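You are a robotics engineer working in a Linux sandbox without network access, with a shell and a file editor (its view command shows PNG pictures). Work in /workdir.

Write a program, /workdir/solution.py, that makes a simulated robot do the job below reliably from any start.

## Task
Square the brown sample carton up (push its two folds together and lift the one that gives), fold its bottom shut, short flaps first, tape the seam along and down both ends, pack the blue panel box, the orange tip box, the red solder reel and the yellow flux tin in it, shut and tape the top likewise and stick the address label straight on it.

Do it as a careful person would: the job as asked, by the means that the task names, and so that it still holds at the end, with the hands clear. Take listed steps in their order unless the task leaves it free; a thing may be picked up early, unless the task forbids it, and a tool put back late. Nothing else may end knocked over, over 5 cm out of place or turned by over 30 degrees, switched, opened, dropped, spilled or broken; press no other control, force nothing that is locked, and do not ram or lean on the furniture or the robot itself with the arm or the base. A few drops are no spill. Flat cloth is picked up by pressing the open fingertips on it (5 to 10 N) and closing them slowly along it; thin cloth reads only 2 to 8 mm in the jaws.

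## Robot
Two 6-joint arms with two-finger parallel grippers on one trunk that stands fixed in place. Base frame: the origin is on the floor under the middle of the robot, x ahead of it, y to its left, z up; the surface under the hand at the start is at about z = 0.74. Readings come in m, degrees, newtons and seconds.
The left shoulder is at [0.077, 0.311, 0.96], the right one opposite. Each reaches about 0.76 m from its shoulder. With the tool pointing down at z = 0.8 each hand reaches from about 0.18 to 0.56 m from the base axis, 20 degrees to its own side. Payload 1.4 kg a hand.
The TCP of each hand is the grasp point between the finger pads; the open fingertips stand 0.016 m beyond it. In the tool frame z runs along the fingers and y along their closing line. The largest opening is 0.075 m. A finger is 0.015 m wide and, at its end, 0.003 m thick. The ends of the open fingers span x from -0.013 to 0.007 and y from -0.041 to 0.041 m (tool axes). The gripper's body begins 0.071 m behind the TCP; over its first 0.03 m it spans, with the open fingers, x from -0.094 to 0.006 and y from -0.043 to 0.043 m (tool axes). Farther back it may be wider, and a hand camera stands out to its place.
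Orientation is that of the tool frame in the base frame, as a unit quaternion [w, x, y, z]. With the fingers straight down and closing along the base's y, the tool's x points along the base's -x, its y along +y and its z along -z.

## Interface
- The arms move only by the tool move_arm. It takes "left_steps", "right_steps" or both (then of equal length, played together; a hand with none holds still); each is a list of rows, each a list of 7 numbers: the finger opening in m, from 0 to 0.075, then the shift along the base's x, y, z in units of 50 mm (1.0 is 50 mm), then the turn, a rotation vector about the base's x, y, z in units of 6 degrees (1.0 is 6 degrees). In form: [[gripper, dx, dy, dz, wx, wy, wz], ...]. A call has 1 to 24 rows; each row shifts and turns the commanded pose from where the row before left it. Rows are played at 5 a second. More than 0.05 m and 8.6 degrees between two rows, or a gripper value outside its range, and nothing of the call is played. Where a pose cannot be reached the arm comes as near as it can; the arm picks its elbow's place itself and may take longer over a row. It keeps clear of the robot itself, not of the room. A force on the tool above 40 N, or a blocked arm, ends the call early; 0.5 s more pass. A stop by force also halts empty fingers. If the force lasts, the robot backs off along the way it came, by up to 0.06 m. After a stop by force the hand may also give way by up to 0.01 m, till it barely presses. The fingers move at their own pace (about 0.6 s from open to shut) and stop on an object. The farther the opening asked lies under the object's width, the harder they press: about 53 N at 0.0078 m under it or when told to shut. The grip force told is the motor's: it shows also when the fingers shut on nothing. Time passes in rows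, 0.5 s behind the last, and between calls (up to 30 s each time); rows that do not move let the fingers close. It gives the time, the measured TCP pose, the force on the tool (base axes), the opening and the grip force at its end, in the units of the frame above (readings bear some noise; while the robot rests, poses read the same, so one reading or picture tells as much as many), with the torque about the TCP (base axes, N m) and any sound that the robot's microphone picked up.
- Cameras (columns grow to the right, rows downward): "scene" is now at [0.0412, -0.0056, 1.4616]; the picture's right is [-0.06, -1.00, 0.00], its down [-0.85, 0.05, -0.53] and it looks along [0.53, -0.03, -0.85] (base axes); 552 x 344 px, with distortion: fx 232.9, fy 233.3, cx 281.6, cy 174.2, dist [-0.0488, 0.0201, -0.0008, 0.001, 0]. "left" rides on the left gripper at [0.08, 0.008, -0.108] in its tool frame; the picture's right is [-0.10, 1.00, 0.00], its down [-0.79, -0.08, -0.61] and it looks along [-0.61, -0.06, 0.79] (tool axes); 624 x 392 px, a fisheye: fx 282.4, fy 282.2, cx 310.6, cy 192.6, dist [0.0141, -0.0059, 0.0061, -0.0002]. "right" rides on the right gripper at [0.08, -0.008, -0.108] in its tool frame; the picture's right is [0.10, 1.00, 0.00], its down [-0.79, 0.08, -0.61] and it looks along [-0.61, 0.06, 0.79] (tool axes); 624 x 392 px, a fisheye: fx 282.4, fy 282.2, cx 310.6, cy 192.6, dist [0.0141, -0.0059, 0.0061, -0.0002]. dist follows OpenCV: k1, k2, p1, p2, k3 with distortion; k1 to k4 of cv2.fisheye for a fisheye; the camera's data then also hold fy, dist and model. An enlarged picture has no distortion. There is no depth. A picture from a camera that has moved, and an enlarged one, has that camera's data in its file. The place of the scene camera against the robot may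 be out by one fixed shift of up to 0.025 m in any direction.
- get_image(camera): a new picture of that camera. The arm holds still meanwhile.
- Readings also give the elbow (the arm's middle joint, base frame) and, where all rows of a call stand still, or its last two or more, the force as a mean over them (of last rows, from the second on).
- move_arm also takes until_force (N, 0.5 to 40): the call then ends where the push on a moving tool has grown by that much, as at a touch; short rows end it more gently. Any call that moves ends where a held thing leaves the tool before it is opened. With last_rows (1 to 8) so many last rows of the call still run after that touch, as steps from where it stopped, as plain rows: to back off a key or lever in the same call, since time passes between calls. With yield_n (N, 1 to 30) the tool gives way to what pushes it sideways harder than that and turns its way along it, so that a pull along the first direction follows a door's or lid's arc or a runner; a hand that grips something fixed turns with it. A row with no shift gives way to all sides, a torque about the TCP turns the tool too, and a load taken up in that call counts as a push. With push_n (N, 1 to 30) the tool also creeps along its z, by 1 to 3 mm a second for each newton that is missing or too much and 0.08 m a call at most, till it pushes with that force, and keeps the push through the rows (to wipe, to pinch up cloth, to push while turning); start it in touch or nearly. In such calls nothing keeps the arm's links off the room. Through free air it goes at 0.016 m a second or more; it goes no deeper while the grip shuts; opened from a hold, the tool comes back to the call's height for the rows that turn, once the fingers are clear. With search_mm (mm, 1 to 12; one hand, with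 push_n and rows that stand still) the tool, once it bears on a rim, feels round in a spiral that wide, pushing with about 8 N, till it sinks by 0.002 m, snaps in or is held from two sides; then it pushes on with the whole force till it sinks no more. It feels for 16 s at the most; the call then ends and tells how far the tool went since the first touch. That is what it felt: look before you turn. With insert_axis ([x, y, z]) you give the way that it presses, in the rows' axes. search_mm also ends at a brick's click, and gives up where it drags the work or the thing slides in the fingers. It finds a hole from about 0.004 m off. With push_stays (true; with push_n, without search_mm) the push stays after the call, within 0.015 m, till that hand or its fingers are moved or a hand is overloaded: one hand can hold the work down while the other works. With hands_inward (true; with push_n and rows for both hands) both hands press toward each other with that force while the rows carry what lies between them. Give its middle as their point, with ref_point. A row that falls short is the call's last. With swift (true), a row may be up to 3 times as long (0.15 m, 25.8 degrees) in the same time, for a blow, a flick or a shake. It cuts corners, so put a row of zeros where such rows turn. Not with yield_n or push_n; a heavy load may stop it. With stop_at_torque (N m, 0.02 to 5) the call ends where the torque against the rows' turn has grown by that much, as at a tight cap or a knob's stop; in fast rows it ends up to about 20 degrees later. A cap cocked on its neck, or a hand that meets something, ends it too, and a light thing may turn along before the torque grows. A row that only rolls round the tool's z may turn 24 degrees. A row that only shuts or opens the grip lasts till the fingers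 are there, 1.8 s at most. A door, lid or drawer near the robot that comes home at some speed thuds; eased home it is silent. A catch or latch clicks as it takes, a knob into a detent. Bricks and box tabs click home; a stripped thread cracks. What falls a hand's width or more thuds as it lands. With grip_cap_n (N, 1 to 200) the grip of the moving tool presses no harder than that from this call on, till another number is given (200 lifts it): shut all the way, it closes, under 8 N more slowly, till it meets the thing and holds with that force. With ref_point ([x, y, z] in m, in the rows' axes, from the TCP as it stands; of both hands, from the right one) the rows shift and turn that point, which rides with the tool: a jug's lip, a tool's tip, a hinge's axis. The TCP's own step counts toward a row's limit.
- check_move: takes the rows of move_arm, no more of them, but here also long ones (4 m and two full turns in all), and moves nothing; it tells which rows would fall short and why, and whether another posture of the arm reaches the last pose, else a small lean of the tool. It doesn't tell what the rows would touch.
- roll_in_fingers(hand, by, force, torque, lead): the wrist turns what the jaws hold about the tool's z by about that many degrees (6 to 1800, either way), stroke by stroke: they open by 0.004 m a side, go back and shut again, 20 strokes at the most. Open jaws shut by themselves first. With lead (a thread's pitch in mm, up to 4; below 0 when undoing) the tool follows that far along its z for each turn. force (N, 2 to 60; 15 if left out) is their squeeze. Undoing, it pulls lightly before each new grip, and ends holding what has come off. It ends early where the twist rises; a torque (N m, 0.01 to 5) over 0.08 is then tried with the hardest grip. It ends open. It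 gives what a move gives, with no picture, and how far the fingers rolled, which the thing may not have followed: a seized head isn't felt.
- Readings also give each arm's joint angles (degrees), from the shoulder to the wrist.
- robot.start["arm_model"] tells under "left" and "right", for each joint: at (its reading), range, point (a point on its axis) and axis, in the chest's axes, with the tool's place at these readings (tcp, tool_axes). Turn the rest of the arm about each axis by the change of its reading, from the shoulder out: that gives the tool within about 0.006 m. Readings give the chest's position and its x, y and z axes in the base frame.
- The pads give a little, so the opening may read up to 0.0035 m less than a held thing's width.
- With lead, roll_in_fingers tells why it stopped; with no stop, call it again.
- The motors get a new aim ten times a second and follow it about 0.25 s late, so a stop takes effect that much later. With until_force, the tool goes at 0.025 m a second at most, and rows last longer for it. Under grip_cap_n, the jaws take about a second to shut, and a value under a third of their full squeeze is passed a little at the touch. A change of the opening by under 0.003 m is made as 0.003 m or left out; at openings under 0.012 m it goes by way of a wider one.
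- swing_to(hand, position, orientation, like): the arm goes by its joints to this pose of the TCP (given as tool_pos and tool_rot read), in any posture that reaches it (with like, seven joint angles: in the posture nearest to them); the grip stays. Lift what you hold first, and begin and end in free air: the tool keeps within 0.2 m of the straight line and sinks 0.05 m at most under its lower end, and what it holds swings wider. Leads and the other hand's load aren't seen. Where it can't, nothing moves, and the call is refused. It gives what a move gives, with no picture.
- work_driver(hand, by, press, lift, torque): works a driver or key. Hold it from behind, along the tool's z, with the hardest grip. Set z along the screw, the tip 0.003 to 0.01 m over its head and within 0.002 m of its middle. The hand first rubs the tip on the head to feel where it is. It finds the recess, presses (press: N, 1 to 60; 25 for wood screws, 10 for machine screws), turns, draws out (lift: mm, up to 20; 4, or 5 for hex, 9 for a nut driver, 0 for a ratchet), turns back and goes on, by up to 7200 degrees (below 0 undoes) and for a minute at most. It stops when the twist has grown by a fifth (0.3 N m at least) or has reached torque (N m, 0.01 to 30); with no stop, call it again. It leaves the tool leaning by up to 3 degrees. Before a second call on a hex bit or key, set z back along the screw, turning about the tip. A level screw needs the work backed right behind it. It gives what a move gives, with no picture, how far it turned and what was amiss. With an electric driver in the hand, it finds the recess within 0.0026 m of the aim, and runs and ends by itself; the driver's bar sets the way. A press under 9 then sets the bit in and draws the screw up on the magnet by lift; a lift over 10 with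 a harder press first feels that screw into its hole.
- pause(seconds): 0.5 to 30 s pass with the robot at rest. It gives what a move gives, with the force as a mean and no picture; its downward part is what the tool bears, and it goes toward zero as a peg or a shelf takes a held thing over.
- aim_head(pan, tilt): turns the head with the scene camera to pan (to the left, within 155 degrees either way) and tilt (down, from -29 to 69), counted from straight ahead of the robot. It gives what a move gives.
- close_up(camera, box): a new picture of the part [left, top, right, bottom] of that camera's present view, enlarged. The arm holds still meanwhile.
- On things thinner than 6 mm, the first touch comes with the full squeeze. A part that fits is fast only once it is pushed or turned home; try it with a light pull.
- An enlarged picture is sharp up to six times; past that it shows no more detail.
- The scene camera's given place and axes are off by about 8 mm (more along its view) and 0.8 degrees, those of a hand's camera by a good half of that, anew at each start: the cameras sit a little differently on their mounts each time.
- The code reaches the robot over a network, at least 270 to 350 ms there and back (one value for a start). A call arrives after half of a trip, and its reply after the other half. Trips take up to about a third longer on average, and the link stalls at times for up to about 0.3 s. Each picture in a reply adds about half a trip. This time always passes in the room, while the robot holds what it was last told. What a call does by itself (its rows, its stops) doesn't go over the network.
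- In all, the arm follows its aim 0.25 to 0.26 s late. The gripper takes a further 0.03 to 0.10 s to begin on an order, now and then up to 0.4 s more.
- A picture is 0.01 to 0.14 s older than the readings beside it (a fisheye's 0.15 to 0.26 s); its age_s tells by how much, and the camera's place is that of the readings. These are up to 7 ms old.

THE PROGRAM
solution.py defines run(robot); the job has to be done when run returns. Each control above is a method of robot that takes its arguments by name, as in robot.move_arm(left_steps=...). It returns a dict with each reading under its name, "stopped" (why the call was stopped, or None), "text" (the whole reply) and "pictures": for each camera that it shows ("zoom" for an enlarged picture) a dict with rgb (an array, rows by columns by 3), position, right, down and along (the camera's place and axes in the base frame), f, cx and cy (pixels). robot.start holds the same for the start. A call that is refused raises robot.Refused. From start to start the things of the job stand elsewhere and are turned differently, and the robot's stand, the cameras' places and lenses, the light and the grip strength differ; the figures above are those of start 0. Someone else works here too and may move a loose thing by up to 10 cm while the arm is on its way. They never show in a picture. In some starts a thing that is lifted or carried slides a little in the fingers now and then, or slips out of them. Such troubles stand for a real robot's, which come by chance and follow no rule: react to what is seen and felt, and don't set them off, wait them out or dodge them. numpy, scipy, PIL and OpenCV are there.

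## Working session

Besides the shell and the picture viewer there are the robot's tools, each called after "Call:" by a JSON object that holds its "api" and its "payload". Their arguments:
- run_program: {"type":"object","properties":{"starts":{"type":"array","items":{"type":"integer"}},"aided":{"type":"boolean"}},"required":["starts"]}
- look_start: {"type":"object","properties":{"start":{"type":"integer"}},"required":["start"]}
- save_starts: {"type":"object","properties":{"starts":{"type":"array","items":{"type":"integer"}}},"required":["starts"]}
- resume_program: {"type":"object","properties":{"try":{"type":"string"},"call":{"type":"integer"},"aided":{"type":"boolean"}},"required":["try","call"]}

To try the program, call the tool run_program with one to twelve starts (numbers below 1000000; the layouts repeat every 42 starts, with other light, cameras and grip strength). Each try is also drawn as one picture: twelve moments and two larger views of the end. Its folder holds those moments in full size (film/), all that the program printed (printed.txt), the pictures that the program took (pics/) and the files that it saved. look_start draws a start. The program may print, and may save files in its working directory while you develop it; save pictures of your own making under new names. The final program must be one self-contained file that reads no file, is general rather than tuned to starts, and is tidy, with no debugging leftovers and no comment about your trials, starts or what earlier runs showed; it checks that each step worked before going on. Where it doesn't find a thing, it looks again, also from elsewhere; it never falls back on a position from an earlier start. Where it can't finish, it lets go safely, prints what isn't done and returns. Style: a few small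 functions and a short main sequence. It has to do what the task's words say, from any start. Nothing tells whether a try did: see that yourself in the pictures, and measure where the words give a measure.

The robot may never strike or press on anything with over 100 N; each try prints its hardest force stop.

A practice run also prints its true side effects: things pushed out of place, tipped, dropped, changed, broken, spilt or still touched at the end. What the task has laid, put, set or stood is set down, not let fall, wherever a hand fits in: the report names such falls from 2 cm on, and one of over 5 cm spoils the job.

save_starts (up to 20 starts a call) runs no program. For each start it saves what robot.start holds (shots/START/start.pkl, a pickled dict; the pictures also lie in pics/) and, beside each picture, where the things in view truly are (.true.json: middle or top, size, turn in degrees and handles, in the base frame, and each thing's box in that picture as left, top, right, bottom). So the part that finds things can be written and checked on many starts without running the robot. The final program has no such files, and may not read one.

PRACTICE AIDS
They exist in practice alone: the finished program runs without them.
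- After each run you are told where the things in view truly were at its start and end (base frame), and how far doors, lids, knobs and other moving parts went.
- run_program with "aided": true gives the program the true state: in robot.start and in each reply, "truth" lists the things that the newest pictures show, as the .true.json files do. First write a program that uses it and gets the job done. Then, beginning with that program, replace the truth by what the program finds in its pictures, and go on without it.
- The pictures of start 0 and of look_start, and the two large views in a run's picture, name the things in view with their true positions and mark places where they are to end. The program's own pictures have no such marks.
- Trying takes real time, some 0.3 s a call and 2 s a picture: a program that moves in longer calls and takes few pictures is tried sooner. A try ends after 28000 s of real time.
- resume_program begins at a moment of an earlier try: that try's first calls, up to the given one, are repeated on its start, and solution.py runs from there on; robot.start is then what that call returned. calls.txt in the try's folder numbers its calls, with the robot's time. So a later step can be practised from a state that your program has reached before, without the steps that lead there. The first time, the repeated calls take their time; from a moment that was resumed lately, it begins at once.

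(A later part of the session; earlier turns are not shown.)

```bash
cd /workdir; wc -l src/*.py; cat dev/mk; cat dev/x3.py; cat src/k_pack.py
```

```text
   293 src/a_geom.py
   225 src/b_arms.py
   180 src/c_see.py
   193 src/d_things.py
   240 src/e_bench.py
   176 src/f_square.py
   186 src/g_carry.py
   122 src/h_flaps.py
   180 src/i_gun.py
   140 src/j_tape.py
   175 src/k_pack.py
   202 src/l_label.py
    60 src/m_main.py
  2372 total
#!/bin/bash
cd /workdir; cat src/*.py "$@" > solution.py; python3 -m py_compile solution.py && python3 dev/names.py solution.py && date +%T
def run(robot):
    steps(robot,[(n,shots(f)) for n,(_,f) in zip(NAMES,STEPS)])
D.rollv=1


# ---------------------------------------------------------------- packing

GRASP = TIP - vec(.003, 0, .012)                        # where the middle of a held item is
# How far past the carton's middle each item goes, and the tool's tilt there. The tall box keeps clear of the flaps.
SLOTS = {'blue panel box': (.014, 6), 'red solder reel': (.068, 24), 'yellow flux tin': (.068, 24),
         'orange tip box': (.04, 15)}


def packing_list(bench):
    """Each item with its hand and its row in the carton: 1 is the far one, -1 the near one."""
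    from_left = sorted(SLOTS, key=lambda name: -bench.spots[name].y)
    return [(name, hand, row) for hand, names in zip(SIDE, (from_left[:2], from_left[2:]))
            for name, row in zip(sorted(names, key=list(SLOTS).index), (1, -1))]


def grasping(hand, name, spot, obstacles):
    """The easiest stages from above the item to around it, and their score."""
    def way(hand, turn, more, lean):
        x = heading(spot.yaw + turn) if kind.period else spin(2, turn) @ -out
        aim = Aim(spot.at(z=.02 + lean / 4000), leaning(x, SLOTS[name][1] + more, out, lean),
                  min(.075, kind.size[1] + .03), GRASP)
        return [aim.moved(.06 * (Z - aim.axes[:, 2])), aim.moved(.022 * (Z - aim.axes[:, 2])), aim]

    kind, out = ITEMS[name], outward(hand, spot.at())
    return either(way, obstacles, (0, 180) if kind.period else (0, 25, -25, 50, -50, 80, -80),
                  (0, 10, -10, 20, -20), (0, 8, 400 * kind.size[2]), hands=[hand])


def bring_within_reach(bench, hand, name):
    """Drags the item till the hand can take it."""
    def ease(spot):
        score = grasping(hand, name, spot, bench.obstacles(name))[1]
        return min(max(score, score / 10 - .27), .8)

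    def worth(shift):
        end = spot._replace(x=spot.x + shift[0], y=spot.y + shift[1])
        room = bench.room(spot.at(z=.01) + np.outer((.4, .7, 1), shift), name) - kind.size[0] / 2
        barred = room < .005 or not bench.holds(end)
        return ease(end) - shift @ outward(hand, spot.at()) - 2 * norm(shift) - 9 * barred

    kind = ITEMS[name]
    for enough in np.linspace(.4, -.25, 10):
        spot = bench.spots[name]
        if ease(spot) > enough:
            return
        shift = max((length * heading(way) for length in (.04, .07, .11) for way in range(0, 360, 30)), key=worth)
        drag(bench, name, kind.size[2] * Z - .012 * unit(shift) @ spot.axes, shift, 4)      # pressed ahead, it tips
    raise Trouble('the %s is out of reach' % name)


def carried(aim, start, end):
    """The aim, moved along with a thing that goes from one spot to another."""
    turn = end.axes @ start.axes.T
    return aim._replace(point=end.at() + turn @ (aim.point - start.at()), axes=turn @ aim.axes)


def holds_item(bench, hand):
    return bench.arms.width(hand) > .015


def pick(bench, hand, name):
    """Lifts the item. Returns where it lay, and the hand's aims on the way down to it."""
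    arms = bench.arms
    for attempt in range(6):
        bench.park()
        bench.find(name)
        bring_within_reach(bench, hand, name)
        spot = bench.spots[name]
        above, near, at = (stage[hand] for stage in grasping(hand, name, spot, bench.obstacles(name))[0])
        bench.go({hand: above})
        arms.follow({hand: near}, within=.003)
        seen = bench.match(name, bench.from_hand(hand), [spot])
        if not seen or seen.apart(spot) > .045:
            seen = spot if attempt > 1 else None        # in the end, the scene camera alone has to do
        if seen:
            across = unit(at.axes[:, 1] * vec(1, 1, 0))
            between = Spot(*(spot.at() + across * (across @ (seen.at() - spot.at())))[:2], seen.yaw)
            arms.follow(*({hand: carried(aim, spot, between)} for aim in (near, at)), within=.003, limit=6, tries=2)
            arms.grip(hand, 0, grip_cap_n=25)
            arms.wait(1)
            if holds_item(bench, hand):
                arms.load[hand] = np.r_[GRASP, ITEMS[name].size[0] / 2][None]
                arms.glide({hand: at.moved(.08 * Z).opened(0)})
                del bench.spots[name]
                return spot, [above, near, at]
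        arms.let_go(hand, .075)
    raise Trouble('the %s cannot be gripped' % name)


def set_down(bench, hand, aims):
    """Lowers the held item through the aims till it rests, and comes back the same way. False if it was lost."""
    arms = bench.arms
    *way, last = ({hand: aim.opened(0)} for aim in aims)
    for _ in range(3):
        bench.go(way[0])
        if not holds_item(bench, hand) or arms.follow(*way, tries=2, limit=7):
            break
        arms.withdraw(hand)
    if holds_item(bench, hand):
        arms.glide({hand: last[hand].pressing(-3 * Z)}, step=.005)
    held = holds_item(bench, hand)
    width = min(.075, arms.width(hand) + .012)
    arms.let_go(hand, width, .03)
    arms.grip(hand, width, grip_cap_n=200)
    del arms.load[hand]
    arms.glide(*({hand: stage[hand].opened(width)} for stage in way[1::-1]))
    return held


def clear_behind(bench):
    """Moves aside the items that the carton would hide or shield at its work spot."""
    def ease(spot):
        sight = beads(spot.at(), bench.whole.origin, ITEMS[name].size[1] / 2, 40)
        seen = .5 + min(box.gap(sight).min() for box in carton) / .1
        return min(seen, grasping(hand, name, spot, bench.obstacles(name, CARTON) + carton)[1], .8)

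    def worth(goal):
        reach = comfort(hand, [carried(aim, start, goal) for aim in aims], bench.obstacles()).min()
        room = min(bench.room(goal.at(z=.01)[None]), .1)
        return min(ease(goal), reach) + 3 * room - .5 * norm(goal.at() - start.at())

    def bearing(x, y):
        return angle_of(*outward(hand, vec(x, y, 0))[:2])

    for name, hand, _ in packing_list(bench):
        carton = OPEN_TOP.boxes(work_spot(bench, -90)._replace(bend=-45))
        if abs(bench.spots[name].y) < .2 and ease(bench.spots[name]) < .4:
            if grasping(hand, name, bench.spots[name], bench.obstacles(name))[1] < 0:
                lay_out(bench)                          # which leaves more room to drag the item
            start, aims = pick(bench, hand, name)
            goals = [Spot(x, y, start.yaw + bearing(x, y) - bearing(start.x, start.y))
                     for x in np.arange(.3, .7, .04) for y in SIDE[hand] * np.arange(.14, .52, .04)]
            goal = max(filter(bench.holds, goals), key=worth)
            set_down(bench, hand, [carried(aim, start, goal) for aim in aims])
            bench.spots[name] = goal
            bench.park()
            bench.find(name)


def placing(bench, hand, name, row, spot):
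    """The stages from above the carton to its floor."""
    def way(hand, more_tilt, more_lean):
        def aim(height, early, across):
            axes = leaning(side.axes[:, 0], tilt + early * more_tilt, away, 9 * row * across + early * more_lean)
            return Aim(side.at(-past, 0, height) + .028 * row * across * away, axes, 0., GRASP)
        return [aim(.225, 1, 0), aim(.13, .6, 0), aim(.08, .15, .7), aim(.045, 0, 1), aim(.026, 0, 1)]

    side, (past, tilt) = facing(spot, hand), SLOTS[name]
    away = -SIDE[hand] * side.axes[:, 1]
    return way(hand, *easiest(hand, way, bench.obstacles(CARTON), (0, 12, 24), (10, 18, 26))[0])


def lies_in_carton(bench, hand, name):
    """Whether the camera of the hand above the carton sees the item's colour in it."""
    view = bench.from_hand(hand)
    return view.share([bench.spots[CARTON].block(LENGTH, WIDTH, .04).corners()], ITEMS[name].colour.split()[0]) > .01


def pack(bench):
    splay(bench)
    for name, hand, row in packing_list(bench):
        for _ in range(3):
            spot, _ = pick(bench, hand, name)
            above, *aims = placing(bench, hand, name, row, bench.spots[CARTON])
            bench.go({hand: above})
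            done = set_down(bench, hand, placing(bench, hand, name, row, bench.find(CARTON)))
            if lies_in_carton(bench, hand, name) or done:
                break
            bench.spots[name] = spot
        else:
            raise Trouble('the %s is not in the carton' % name)
    bench.park()
    bench.find(CARTON)
```

```bash
cd /workdir; cat src/e_bench.py; cat src/m_main.py; cat dev/dbg.py
```

```text
PARKED = {hand: Aim(vec(.25, .4 * s, .99), leaning(heading(-160 * s))) for hand, s in SIDE.items()}


class Bench:
    """What is known of the table and the things on it."""

    def __init__(self, arms):
        self.arms = arms
        self.fix = np.zeros(6)
        self.kinds = {GUN: Gun(), CARTON: Flat(), FEEDER: Feeder(), **ITEMS}
        self.spots = {}
        self.gun_home = self.gun_rest = None            # where it belongs, and where it waits between the strips
        self.feeder_home = None
        self.drawings = []                              # the brown patches on the board
        self.furniture = [Box(vec(.5, 0, .72), vec(.5, 1, .1)), Box(vec(.85, 0, .9), vec(.25, .35, .15)),
                          Box(vec(.5, .75, 1), vec(1, .2, 1))]
        self.park()
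        arms.call('aim_head', pan=0, tilt=55)
        self.tables = {camera: table_colour(self.picture('get_image', camera=camera)) for camera in ('scene', *SIDE)}
        self.wide()

    def picture(self, name, **arguments):
        return next(iter(self.arms.call(name, **arguments)['pictures'].values()))

    def wide(self):
        self.whole = View(self.picture('get_image', camera='scene'), self.tables['scene'], self.fix)
        return self.whole

    def close(self, point, half):
        """An enlarged view that reaches `half` above and below the point."""
        size = self.whole.colour.shape[::-1]
        half = vec(1.4, 1) * half * self.whole.matrix[0, 0] / ((point - self.whole.origin) @ self.whole.axes[:, 2])
        middle = np.clip(self.whole.project(point), half, size - half)
        box = [int(edge) for edge in (*(middle - half), *(middle + half))]
        self.detail = View(self.picture('close_up', camera='scene', box=box), self.tables['scene'], self.fix)
        return self.detail

    def from_hand(self, hand):
        return View(self.picture('get_image', camera=hand), self.tables[hand])

    def things(self, *but):
        return [box for name, spot in self.spots.items() if name not in but for box in self.kinds[name].boxes(spot)]

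    def obstacles(self, *but):
        return self.furniture + self.things(*but)

    def go(self, stage, *but):
        """Takes the hands through free air to their aims; an idle hand that is in the way is parked first."""
        def apart(hand):
            return arms.apart(hand, joints(hand, stage[hand]), stage[hand].grip)

        arms, obstacles = self.arms, self.obstacles(*but)
        idle = set(SIDE) - set(arms.load)
        for hand in sorted(stage, key=apart, reverse=True):
            if OTHER[hand] in idle and (apart(hand) < .04 or arms.plan(hand, stage[hand], obstacles) is None):
                arms.travel(OTHER[hand], PARKED[OTHER[hand]], obstacles)
            arms.travel(hand, stage[hand], obstacles)
            idle.discard(hand)

    def park(self, *hands):
        self.go({hand: PARKED[hand] for hand in hands or set(SIDE) - set(self.arms.load)})

    def calibrate(self):
        """Corrects the scene camera's pose by where it sees the fingertips."""
        sightings = []
        for pair in (((.28, .12, .86), (.5, -.1, .86)), ((.5, .1, .86), (.28, -.12, .86)),
                     ((.38, .05, .86), (.44, -.28, .86)), ((.38, .07, .97), (.38, -.07, .97)),
                     ((.5, .2, .89), (.38, -.03, .86))):
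            self.go({hand: Aim(vec(*point), leaning(-X, 15, -SIDE[hand] * Y, 35)) for hand, point in zip(SIDE, pair)})
            view = self.close(np.mean(pair, 0), .18)
            for hand, s in SIDE.items():
                tcp, axes = self.arms.pose(hand)
                sightings.append((view, tcp + vec(.002, .007 * s, 0), axes))     # a leaning hand droops
        self.fix, agreeing = camera_fix(sightings)
        self.park()
        if agreeing < 6:
            raise Trouble('the scene camera does not see the fingertips')

    def survey(self):
        """Finds the table's edges, the board at its back with its drawings, the wall beside it, and all things."""
        view = self.wide()
        top = view.blobs('table', TABLE)[0]
        (self.near, self.right), (self.far, self.left) = np.percentile(top[:, :2], (.2, 99.8), axis=0)
        self.near += .005
        guesses = list(product(self.far - np.arange(.14, .3, .03), np.arange(-.3, .31, .05), (-15, 0, 15)))
        board = Spot(*view.fit(board_looks, guesses, np.diag([.002, .002, .5])))
        self.furniture = [Box(vec(self.near + .35, 0, TABLE - .1), vec(.36, 1, .1)),
                          leaning_board(board.shifted(-.012), .08, .222, .16),
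                          Box(vec(.5, self.left + .22, 1), vec(1, .2, 1))]
        patches = view.blobs('card tape orange', TABLE, [board.box((-.6, 0), (-1, 1), (0, 0)).corners()])
        self.drawings = [1.2 * patch - .2 * patch.mean(0) for patch in patches]
        for name in self.kinds:
            self.find(name)

    def hiding(self, name):
        """The outlines of what else is known to stand about."""
        board = self.drawings if name in (CARTON, GUN) else [self.furniture[1].corners()]
        return board + [TRUNK[0].corners()] * (name != CARTON) + [
            solid for other, spot in self.spots.items() if other != name and self.kinds[other].size[2] > .01
            for _, solids in self.kinds[other].looks(spot) for solid in solids]

    def alike(self, name, view):
        """The outlines of the parts of other things that have this thing's colours and lie ahead of the camera."""
        own = set(self.kinds[name].colour.split())
        return [solid for other, spot in self.spots.items() if other != name
                for colours, solids in self.kinds[other].looks(spot) if own & set(colours.split())
                for solid in solids if ((solid - view.origin) @ view.axes[:, 2] > .02).all()]

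    def patches(self, name, view):
        """The places on the table where the view shows the thing's colour."""
        kind = self.kinds[name]
        middles = [np.median(patch, 0)
                   for patch in view.blobs(kind.colour, TABLE + .7 * kind.size[2], self.hiding(name))]
        return [Spot(x, y, 0) for x, y, _ in middles
                if self.near < x < self.far - .08 and self.right < y < self.left][:4]

    def match(self, name, view, guesses):
        """The spot near one of the guesses where the view shows this thing, or None."""
        kind, hiding = self.kinds[name], self.alike(name, view) if view.fisheye else self.hiding(name)
        guesses = guesses + [guess._replace(bend=bend) for guess in guesses for bend in kind.bends]
        moves = [(.002, 0, 0, 0), (0, .002, 0, 0), *[(0, 0, .2 / kind.size[0], 0)] * bool(kind.period),
                 *[(0, 0, 0, 2), (*.005 * heading(guesses[0].yaw)[:2], 0, 2)] * bool(kind.bends)]

        def spot_of(values):
            return Spot(*values[:3], np.clip(values[3], min(kind.bends, default=0), max(kind.bends, default=0)))

        spot = spot_of(view.fit(lambda values: kind.looks(spot_of(values)), guesses, np.array(moves), hiding))
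        shares = [[view.share(solids, colours, hiding) for colours in (own, 'table')]
                  for own, solids in kind.looks(spot) if kind.colour in own]
        if view.fisheye:                                # seen from low down, shiny things mirror the table
            return spot if all(own > .15 for own, _ in shares) else None
        plain = all(own > .2 and own > 2 * table for own, table in shares) and view.shows(spot.at())
        return spot if plain and self.misfit(name, spot) < .25 else None

    def misfit(self, name, spot):
        """How badly the last enlarged view agrees with the thing's standing at this spot."""
        return self.detail.misfit(self.kinds[name].looks(spot), self.hiding(name) + [self.furniture[1].corners()])

    def search(self, name, view):
        """Where the thing is in this view, however it is turned, or None."""
        last = self.spots.get(name, Spot(0, 0, -90))
        ambiguous = name == CARTON and name in self.spots and not isinstance(self.kinds[name], Standing)
        most = 30 if ambiguous else self.kinds[name].period // 2        # turned far, it can look the same
        offsets = (-.037, .09) if name == GUN else (0,)         # its patches are the hub and the handle
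        guesses = [Spot(place.x, place.y, last.yaw + turn, last.bend).shifted(offset)
                   for place in self.patches(name, view) for turn in range(-most, most + 1, 15) for offset in offsets]
        return self.match(name, view, guesses) if guesses else None

    def close_on(self, name, spot):
        size = self.kinds[name].size
        return self.close(spot.at(z=size[2] / 2), .06 + .45 * max(size))

    def sightings(self, name):
        """Tries where the thing was, then all over the table, then again with the arms out of the way."""
        if name in self.spots:
            spot = self.match(name, self.close_on(name, self.spots[name]), [self.spots[name]])
            if spot and (misfit := self.misfit(name, spot)) > .08 and (other := self.search(name, self.detail)):
                spot = other if self.misfit(name, other) < misfit - .05 else spot
            yield spot
            if name == FEEDER:                          # it is as dark as the hands
                self.park()
            self.wide()
        for _ in range(2):
            for place in self.patches(name, self.whole):
                yield self.search(name, self.close_on(name, place))
            self.park()
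            self.wide()

    def find(self, name):
        spot = next(filter(None, self.sightings(name)), None)
        if spot is None:
            raise Trouble('the %s is nowhere to be seen' % name)
        self.spots[name] = spot
        return spot

    def stayed(self, name, spot):
        """Whether the thing is still at the spot. If it seems not to be, it is looked at with the hands away."""
        seen = self.find(name)
        slightly_off = .012 < seen.apart(spot) < .4 * self.kinds[name].size[0]
        if slightly_off and self.misfit(name, spot) < self.misfit(name, seen) + .01:
            self.spots[name] = spot
        elif seen.apart(spot) > .012:
            self.park()
            self.find(name)
        return self.spots[name].apart(spot) <= .012

    def approach(self, name, plan):
        """Goes to the first stage of plan(spot), afresh if the thing has moved by then. Returns the other stages."""
        for _ in range(4):
            spot = self.spots[name]
            stages = plan(spot)
            self.go(stages[0])
            if self.stayed(name, spot):
                self.go({hand: aim for hand, aim in stages[0].items() if self.arms.aim[hand] is not aim})
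                return stages[1:]
        raise Trouble('the %s does not stay in one place' % name)

    def holds(self, spot):
        """Whether the spot is well on the table."""
        return self.near + .06 < spot.x and self.right + .05 < spot.y < self.left - .06

    def room(self, points, *but):
        """How far the points are from the nearest thing."""
        balls = np.c_[points, np.zeros(len(points))]
        return min(box.gap(balls).min() for box in self.furniture[1:] + self.things(*but))


def reachable(name, stages, score):
    if score < -1.4:
        raise Trouble('the %s is out of reach' % name)
    return stages


def drag(bench, name, top, shift, press):
    """A fingertip presses on the thing's own point `top`, and slides the thing along the table."""
    def plan(spot):
        def way(hand, lean, turn, nearer):              # leant by over 45 degrees, the finger slips
            out = outward(hand, spot.at())
            aim = touching(spot.at(*top) - nearer * out, leaning(spin(2, turn) @ -out, 0, out, lean), -Z)
            return [aim.moved(.05 * Z), aim.moved(.012 * Z), aim.pressing(-press * Z),
                    aim.moved(shift).pressing(-press * Z, .6 * press * unit(shift)),
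                    aim.moved(shift).pressing(-press / 3 * Z), aim.moved(shift + .05 * Z)]
        styles = (15, 30, 41), (0, 45, -45, 80, -80), (0, .01, .02)
        return reachable(name, *either(way, bench.obstacles(name), *styles))

    near, *stages = bench.approach(name, plan)
    (hand, touch), = stages[0].items()
    bench.arms.follow(near, within=.003, step=.006)
    try:
        error = bench.arms.feel(hand, touch)
        bench.arms.stroke(*({hand: stage[hand].moved(error)} for stage in stages))
    except Trouble:
        bench.arms.withdraw(hand)
    x, y, *rest = bench.spots[name]
    bench.spots[name] = Spot(x + shift[0], y + shift[1], *rest)
    if name in ITEMS:                                   # they are small enough to hide behind the fingers
        bench.park()
    bench.find(name)


# ---------------------------------------------------------------- the job

def make_room(bench):
    bench.gun_home, bench.gun_rest = bench.spots[GUN], gun_rest(bench)
    move_gun(bench, bench.gun_rest)
    bench.park()
    clear_behind(bench)
    bench.find(CARTON)


def return_gun(bench):
    """Lays the gun as near to where it was as the hand gets, and drags it the rest of the way."""
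    goals = [bench.gun_home._replace(x=bench.gun_home.x + out) for out in np.arange(0, .1, .01)]
    move_gun(bench, next((goal for goal in goals if easiest_hold(bench, goal)[1] > .25), goals[-1]))
    for _ in range(3):
        if norm(shift := bench.gun_home.at() - bench.spots[GUN].at()) > .025:
            drag(bench, GUN, HUB, shift, 12)
    bench.park()


def return_feeder(bench):
    for _ in range(4):
        if abs((bench.feeder_home.at() - bench.spots[FEEDER].at()) @ bench.spots[FEEDER].axes[:, 0]) > .015:
            push_feeder(bench, bench.feeder_home)


STEPS = [('make room', make_room), ('square the carton up', square_up), ('stand it bottom up', stand_up),
         ('fold the short bottom flaps', fold_short), ('fold the long bottom flaps', fold_long),
         ('tape the bottom', tape_seam), ('turn the carton over', turn_over), ('pack it', pack),
         ('fold the short top flaps', fold_short), ('fold the long top flaps', fold_long),
         ('tape the top', tape_seam), ('stick the label on', stick_label), ('put the tape gun back', return_gun),
         ('push the label feeder back', return_feeder)]


def give_up(bench):
    """Sets down what the hands hold, and takes them clear."""
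    arms = bench.arms
    for hand in SIDE:
        with suppress(Trouble, arms.robot.Refused):
            if arms.load.pop(hand, None) is not None:
                arms.glide({hand: Aim(*arms.pose(hand), 0., NONE).moved(-.25 * Z)}, until_force=8)
            arms.let_go(hand, .06)
    with suppress(Trouble, arms.robot.Refused):
        bench.park()


def run(robot):
    bench = Bench(Arms(robot))
    steps = [('calibrate the camera', Bench.calibrate), ('find all things', Bench.survey), *STEPS]
    for number, (what, step) in enumerate(steps):
        try:
            step(bench)
            print('Done: %s.' % what)
        except (Trouble, robot.Refused) as trouble:
            give_up(bench)
            print('Stopped because %s. Not done: %s.' % (trouble, ', '.join(left for left, _ in steps[number:])))
            return
    print('The carton is packed, taped and labelled.')


# ---- development hooks
import pickle, time, traceback
np.set_printoptions(precision=4, suppress=True, linewidth=220)
class D: n=0; warn=0; truth={}; fresh={}; pics=[]; hist={}; t=0; keep=0; tag=''
def log(*a):
    s=' '.join(str(np.round(x,4)) if isinstance(x,(np.ndarray,float)) else '(%.3f,%.3f,%.0f,%.0f)'%x if isinstance(x,Spot) else str(x) for x in a)
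    open('log.txt','a').write(s+'\n')
def mm(v): return np.round(np.asarray(v)*1000).astype(int)
_call=Arms.call
def call(s,name,**k):
    r=_call(s,name,**k); D.n+=1; D.t=r.get('t',D.t)
    T={t['name'].replace('brown sample carton','C'):t for t in r.get('truth',[])}
    if r.get('pictures'):
        D.fresh=T; D.truth.update(T)
        if D.keep:
            for pic in r['pictures'].values(): D.pics.append(dict(n=D.n,tag=D.tag,pic=pic,truth=T,reading={k:v for k,v in s.reading.items() if k not in('pictures','text','truth','arm_model')}))
    extra=[l for l in r['text'].split('\n') if not l.startswith(('left_','right_','chest','head','t: ','left joints','right joints','truth','stops so far','hardest press'))]
    if extra and name not in('close_up','get_image') and extra!=['heard: rip']: D.warn+=1; D.warn<40 and log('  !',D.n,name,str(extra).replace('; the commanded pose is now the measured one','').replace(' (the readings are from after the stop)','').replace(', approached as far as the arm can','')[:200])
    return r
Arms.call=call
def st(a,tag=''):
    o=[f'#{D.n} t={D.t}',tag]
    for h in SIDE:
        if h in a.aim: o+=[h[0].upper(),mm(a.point(h,a.aim[h].at)),'e',mm(a.point(h,a.aim[h].at)-a.aim[h].point),'F',np.round(a.reading[h+'_ft_force']).astype(int),'w',a.width(h)]
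    log(*o)
def ct():
    c=D.fresh.get('C'); o=[]
    if c: o+=['C',c['centre'],c['yaw'],c['tilt']]
    o+=[''.join(w[0] for w in k.split()[1:])+'=%d'%t['now'] for k,t in sorted(D.fresh.items()) if 'now' in t]
    log('    true',*o)
def dump(): pickle.dump(D.pics,open('pics.pkl','wb'))
def true_spot(name,T=None):
    T=T or D.truth; t=T.get({CARTON:'C',GUN:'red tape gun'}.get(name,name))
    if not t: return None
    s=Spot(*t['centre'][:2],t['yaw'])
    return s.shifted(.075) if name==CARTON else s
def errors(b):
    o=[]
    for n,s in b.spots.items():
        t=true_spot(n); p=b.kinds[n].period
        o.append(n.split()[-1]+(' ?' if not t else ' %d,%d,%d'%(*mm(s.at()-t.at())[:2],wrap(s.yaw-t.yaw,p) if p else 0)))
    return ' | '.join(o)
def mark(b,name):
    a=b.arms; robot=a.robot; a.robot=None; a.reading={k:v for k,v in a.reading.items() if k not in('pictures','truth','arm_model')}
    w=b.whole; keep=w.colour,w.picture; w.hue=None; w.colour=np.zeros(w.colour.shape,np.uint8); w.picture={k:v for k,v in w.picture.items() if k!='rgb'}
    det=b.__dict__.pop('detail',None)
    import io,zlib
    class P(pickle.Pickler):
        def persistent_id(s,o): return o.__name__ if isinstance(o,type) and globals().get(o.__name__) is o else None
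    f=io.BytesIO(); P(f).dump((D.n,b)); D.hist[name]=(D.n,zlib.compress(f.getvalue())); a.robot=robot; w.colour,w.picture=keep; b.detail=det
    pickle.dump(D.hist,open('state.pkl','wb')); log('== %s  call %d  t=%.0f'%(name,D.n,D.t))
def unmark(blob,robot=None):
    import io,zlib
    class U(pickle.Unpickler):
        def persistent_load(s,n): return globals()[n]
    D.n,b=U(io.BytesIO(zlib.decompress(blob))).load(); b.arms.robot=robot; return b
def carton_truth(b):
    T=D.fresh; k=b.kinds[CARTON]; c=T.get('C')
    if not c: return None
    if isinstance(k,Flat): return true_spot(CARTON,T)
    if isinstance(k,Tube): return Spot(*c['centre'][:2],c['yaw'])
    t=T.get('C inside')
    if k is LYING or k==LYING: return Spot(*c['centre'][:2],wrap(c['yaw']+90,180)-90).shifted(0,-.0375)
    if 'C left wall' in T and 'C right wall' in T:
        l,r=vec(*T['C left wall']['centre']),vec(*T['C right wall']['centre']); return Spot(*((l+r)/2)[:2],angle_of(*(r-l)[:2]))
    if t: return Spot(*t['top'][:2],t['yaw'])
_find=Bench.find
def find(b,name):
    s=_find(b,name); t=carton_truth(b) if name==CARTON else true_spot(name,D.fresh); p=b.kinds[name].period
    o=['#%d t=%.0f'%(D.n,D.t),'find',name.split()[-1],'(%.3f,%.3f,%.0f,%.0f)'%s,'m%.2f'%b.misfit(name,s)]
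    if t: o+=['err %d,%d,%d'%(*mm(s.at()-t.at())[:2],wrap(s.yaw-t.yaw,p) if p else 0)]
    if name==CARTON and D.fresh: o+=['tilt',D.fresh.get('C',{}).get('tilt')]+[''.join(w[0] for w in k.split()[1:])+'=%d'%t['now'] for k,t in sorted(D.fresh.items()) if 'now' in t]
    log(*o); return s
Bench.find=find
_match=Bench.match
def match(b,name,*a):
    s=_match(b,name,*a)
    if s is None: log('   no match',name)
    return s
Bench.match=match
def V(f,v=1):
    def g(b):
        D.verbose=v
        try: f(b)
        finally: D.verbose=0
    return g
_together=together
def together(way,*a,**k):
    r=_together(way,*a,**k)
    if r[1]<.4 and 'at_folds' not in way.__qualname__: log('  low comfort',way.__qualname__.split('.')[0],'%.2f'%r[1])
    return r
_either=either
def either(way,*a,**k):
    r=_either(way,*a,**k)
    if r[1]<.4 and 'grasping' not in way.__qualname__: log('  low comfort',way.__qualname__.split('.')[0],'%.2f'%r[1])
    return r
def peek(b,tag='',point=None,half=.19):
    b.close(b.spots[CARTON].at(z=.1) if point is None else point,half); st(b.arms,tag); ct()
RESUME=None
def steps(robot,STEPS):
    import base64
    global RESUME
    t=time.time(); b=None; names=[n for n,_ in STEPS]
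    try:
        if RESUME:
            def off(e):
                r=unmark(base64.b64decode(e[1])).arms.reading
                return sum(norm(vec(*r[k])-robot.start[k]) for k in('left_tool_pos','right_tool_pos'))+1e-4*abs(r['t']-robot.start.get('t',0))
            RESUME=min(RESUME,key=off)
            b=unmark(base64.b64decode(RESUME[1]),robot); b.arms.reading={**b.arms.reading,**robot.start}; STEPS=STEPS[names.index(RESUME[0])+1:] if RESUME[0] in names else STEPS
        else: b=Bench(Arms(robot)); b.calibrate(); b.survey(); log(b.fix,'edges',mm([b.near,b.far,b.left,b.right])); mark(b,'survey')
        for name,f in STEPS:
            D.tag=name; D.b=b; f(b); mark(b,name)
    except Exception: log(traceback.format_exc()[-700:])
    log('real %.0f sim %.0f calls %d'%(time.time()-t,D.t,D.n)); dump()
def why(hand,aims,obstacles,load=None):
    c=comfort(hand,aims,obstacles,load); i=int(c.argmin()); aim=aims[i]; q=joints(hand,aim); m=np.minimum(q-LOW,HIGH-q)
    if m.min()/14<=c[i]+1e-6: return '%s[%d] %.2f J%d=%.0f'%(hand[0],i,c[i],m.argmin()+1,q[m.argmin()])
    best=min(obstacles+TRUNK,key=lambda box: comfort(hand,[aim],[box],load)[0]+1e-6*(box is not TRUNK[0])); tool=hand_balls(aim.grip)
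    if load is not None: tool=np.vstack([tool,load])
    B=arm_balls(hand,q,tool); g=best.gap(B); k=int((g+np.r_[np.full(13,-.03),-np.minimum(.2*(TIP[2]-tool[:,2]),.022)]).argmin())
    return '%s[%d] %.2f %s gap %d to %s'%(hand[0],i,c[i],'link%d'%k if k<13 else 'tool%s'%mm(tool[k-13,:3]),g[k]*1000,mm(best.middle))
_glide=Arms.glide
def glide(a,*S,**k):
    if D.split and len(S)>1: return all([glide(a,s,**k) for s in S])
    r=_glide(a,*S,**k); s=S[-1]
    if D.verbose>1: D.b.close(D.b.spots[CARTON].at(z=.08),.2)
    if D.verbose:
        o=['#%d'%D.n]
        for h in s: o+=[h[0].upper(),mm(a.point(h,s[h].at)-s[h].point),np.round(a.reading[h+'_ft_force']).astype(int),'w%d'%(a.width(h)*1000)]
        for h in s if D.joints else (): o+=['q',np.round(joints(h,s[h])).astype(int),np.round(np.delete(a.reading[h+'_joint angles'],2)).astype(int),'lead',np.round(a.lead[h],1)]
        if D.verbose>1: o+=[mm(D.fresh.get('C',{}).get('centre',[0,0])[:2]),D.fresh.get('C',{}).get('yaw'),D.fresh.get('C',{}).get('tilt')]+[''.join(w[0] for w in k.split()[1:])+'=%d'%t['now'] for k,t in sorted(D.fresh.items()) if 'now' in t and abs(t['now'])>1.5]
        if D.zs: o+=['%s=%d'%(''.join(w[0] for w in k.split()),round(t['centre'][2]*1000-740)) for k,t in sorted(D.fresh.items()) if k.startswith('C ') and 'centre' in t]
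        log(*o)
    return r
Arms.glide=glide; D.verbose=0; D.joints=0; D.split=0; D.zs=0
def overlay(view,looks,name):
    im=view.picture['rgb'][...,::-1].copy()
    for c,solids in looks:
        for s in solids: cv2.polylines(im,[cv2.convexHull(view.project(s).astype(np.int32))],True,(0,255,0),1)
    cv2.imwrite(name,im)
_fit=View.fit
def fit(v,looks,*a):
    r=_fit(v,looks,*a)
    if 'roller_error' in looks.__qualname__: overlay(v,looks(r),'ov%d.png'%D.n); log('   roller',mm(r[:2]),r[2])
    return r
View.fit=fit
def flip(b): b.spots[CARTON]=b.spots[CARTON].shifted(turn=-180)
def shot(b,half=.13): b.close(b.spots[CARTON].at(z=.12),half); cv2.imwrite('shot%d.png'%D.n,b.detail.picture['rgb'][...,::-1])
_unmark=unmark
def unmark(blob,robot=None):
    b=_unmark(blob,robot); b.__dict__.pop('misfit',0)
    b.kinds.update({k:v for k,v in ITEMS.items()})
    if not hasattr(b,'far'): b.far=b.back+.21
    if robot and not hasattr(b,'drawings'):
        b.arms.reading={**b.arms.reading,**robot.start}; b.kinds[GUN]=Gun(); b.gun_rest=b.spots.get(GUN)
        b.drawings=[1.2*p-.2*p.mean(0) for p in b.wide().blobs('card tape orange',TABLE,[Spot(b.back-.5,0,0).block(1,2,0).corners()])]
    if robot and not hasattr(b,'tables'):
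        b.tables={'scene':b.table,**{h:table_colour(robot.get_image(camera=h)['pictures'][h]) for h in SIDE}}; D.n+=2
    return b
_m2=Bench.match
def m2(b,name,view,g):
    s=_m2(b,name,view,g)
    if view.fisheye:
        overlay(view,b.kinds[name].looks(s or g[0]),'ov%d.png'%D.n)
        if s: log('   hand sees',name.split()[0],mm(s.at()-g[0].at())[:2],'%.0f'%(s.yaw-g[0].yaw))
    return s
Bench.match=m2
_lic=lies_in_carton
def lies_in_carton(b,h,name):
    r=_lic(b,h,name); t=D.fresh.get(name); sp=b.spots[CARTON]
    log('   in carton',name.split()[0],r,*([mm((vec(*t['centre'])-sp.at())@sp.axes),'yaw %.0f'%wrap(t['yaw']-sp.yaw,180),'tilt',t.get('tilt')] if t else [])); return r
_taped=taped
def taped(b):
    r=_taped(b); sp=b.spots[CARTON]; v=b.detail
    log('   taped',r,[int(100*min(norm(v.hue_at([on_top(b,sp,x,y)])-v.hue_at([on_top(b,sp,x,s) for s in(-.05,.05)])) for y in(-.011,.011))) for x in np.linspace(-.1,.1,11)]); return r
_g2=Arms.glide
def g2(a,*S,**k):
    n=len(a.sounds); r=_g2(a,*S,**k)
    if D.roll and 'right' in S[-1]:
        aim=S[-1]['right']; sp=D.b.spots[CARTON]; o=on_top(D.b,sp); A=sp.axes; x=[]
        if D.roll>1:
            D.b.close(sp.at(.1,0,D.b.kinds[CARTON].rim),.09); cv2.imwrite('r%d.png'%D.n,D.b.detail.picture['rgb'][...,::-1]); c=carton_truth(D.b); g=D.fresh.get('red tape gun')
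            x=['C',mm((c.at()-sp.at())@A)[:2] if c else '','G',mm((vec(*g['centre'])-o)@A) if g else '']
        log('#%d'%D.n,'aim',mm((aim.point-o)@A),'at',mm((a.point('right',aim.at)-o)@A),'F',np.round(vec(*a.reading['right_ft_force'])@A).astype(int),a.sounds[n:].replace('heard: ',''),*x)
    return r
Arms.glide=g2; D.roll=0; D.rollv=0
_rt=roll_tape
def roll_tape(b,s):
    D.roll=D.rollv
    try: return _rt(b,s)
    finally: D.roll=0
_print=print
def print(*a): log('  PRINT',*a); _print(*a)
_hs=gun_seen
def gun_seen(b,s,h):
    r=_hs(b,s,h); log('   handle seen',mm((r.at()-s.at())@s.axes)[:2]); return r
_stay=Bench.stayed
def stayed(b,n,s):
    r=_stay(b,n,s)
    if b.spots[n] is s: log('   PRINT kept old spot',n,'%.3f'%b.misfit(n,s))
    elif not r: log('   moved',n,mm(b.spots[n].apart(s)),'%.3f'%b.misfit(n,s))
    return r
Bench.stayed=stayed
_sc=scooping
def scooping(b,f):
    r=_sc(b,f)
    if f is not b.spots[FEEDER]: return r
    pass; a=r[0][2]['left'].axes; log('   scoop %.2f'%r[1],'slope %.0f'%np.degrees(np.arccos(abs(a[2,1]))),np.round(r[2].axes[:,(0,2)].T,1)[:,:2].ravel()); return r
_hl=label_in_hand
def label_in_hand(b,h):
    r=_hl(b,h); t=D.fresh.get('address label',{}); cv2.imwrite('label%d.png'%D.n,b.detail.picture['rgb'][...,::-1])
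    log('   label skew in hand',r and (np.round(np.degrees(rotvec(h.axes@r.axes.T))[2],1),mm((h.tcp+h.axes@TIP)-(r.tcp+r.axes@TIP))[1]),t.get('centre'),t.get('yaw',0)+135,t.get('tilt')); return r
_ffg=find_fallen_gun
def find_fallen_gun(b):
    _ffg(b); t=D.fresh.get('red tape gun',{}); log('   PRINT fallen gun',b.kinds[GUN],b.spots[GUN],t.get('centre'),t.get('yaw'),t.get('tilt'))
    cv2.imwrite('gun%d.png'%D.n,b.detail.picture['rgb'][...,::-1])
_sh=shear
def shear(b,s):
    r=_sh(b,s); log('   shear %.1f'%r); return r
NAMES='aside square stand short long tape over pack short2 long2 tape2 label home'.split()
def shots(f):
    def g(b):
        f(b); shot(b,.17)
    return g
_ls=label_skew
def label_skew(b):
    r=_ls(b); t=D.fresh.get('address label'); c=carton_truth(b); r is None and log('   PRINT no label')
    log('   label skew',r,*(['true',mm((vec(*t['centre'])-c.at())@b.spots[CARTON].axes),'%.1f'%wrap(t['yaw']-D.fresh['C']['yaw'],90)] if t and c else [])); return r
```

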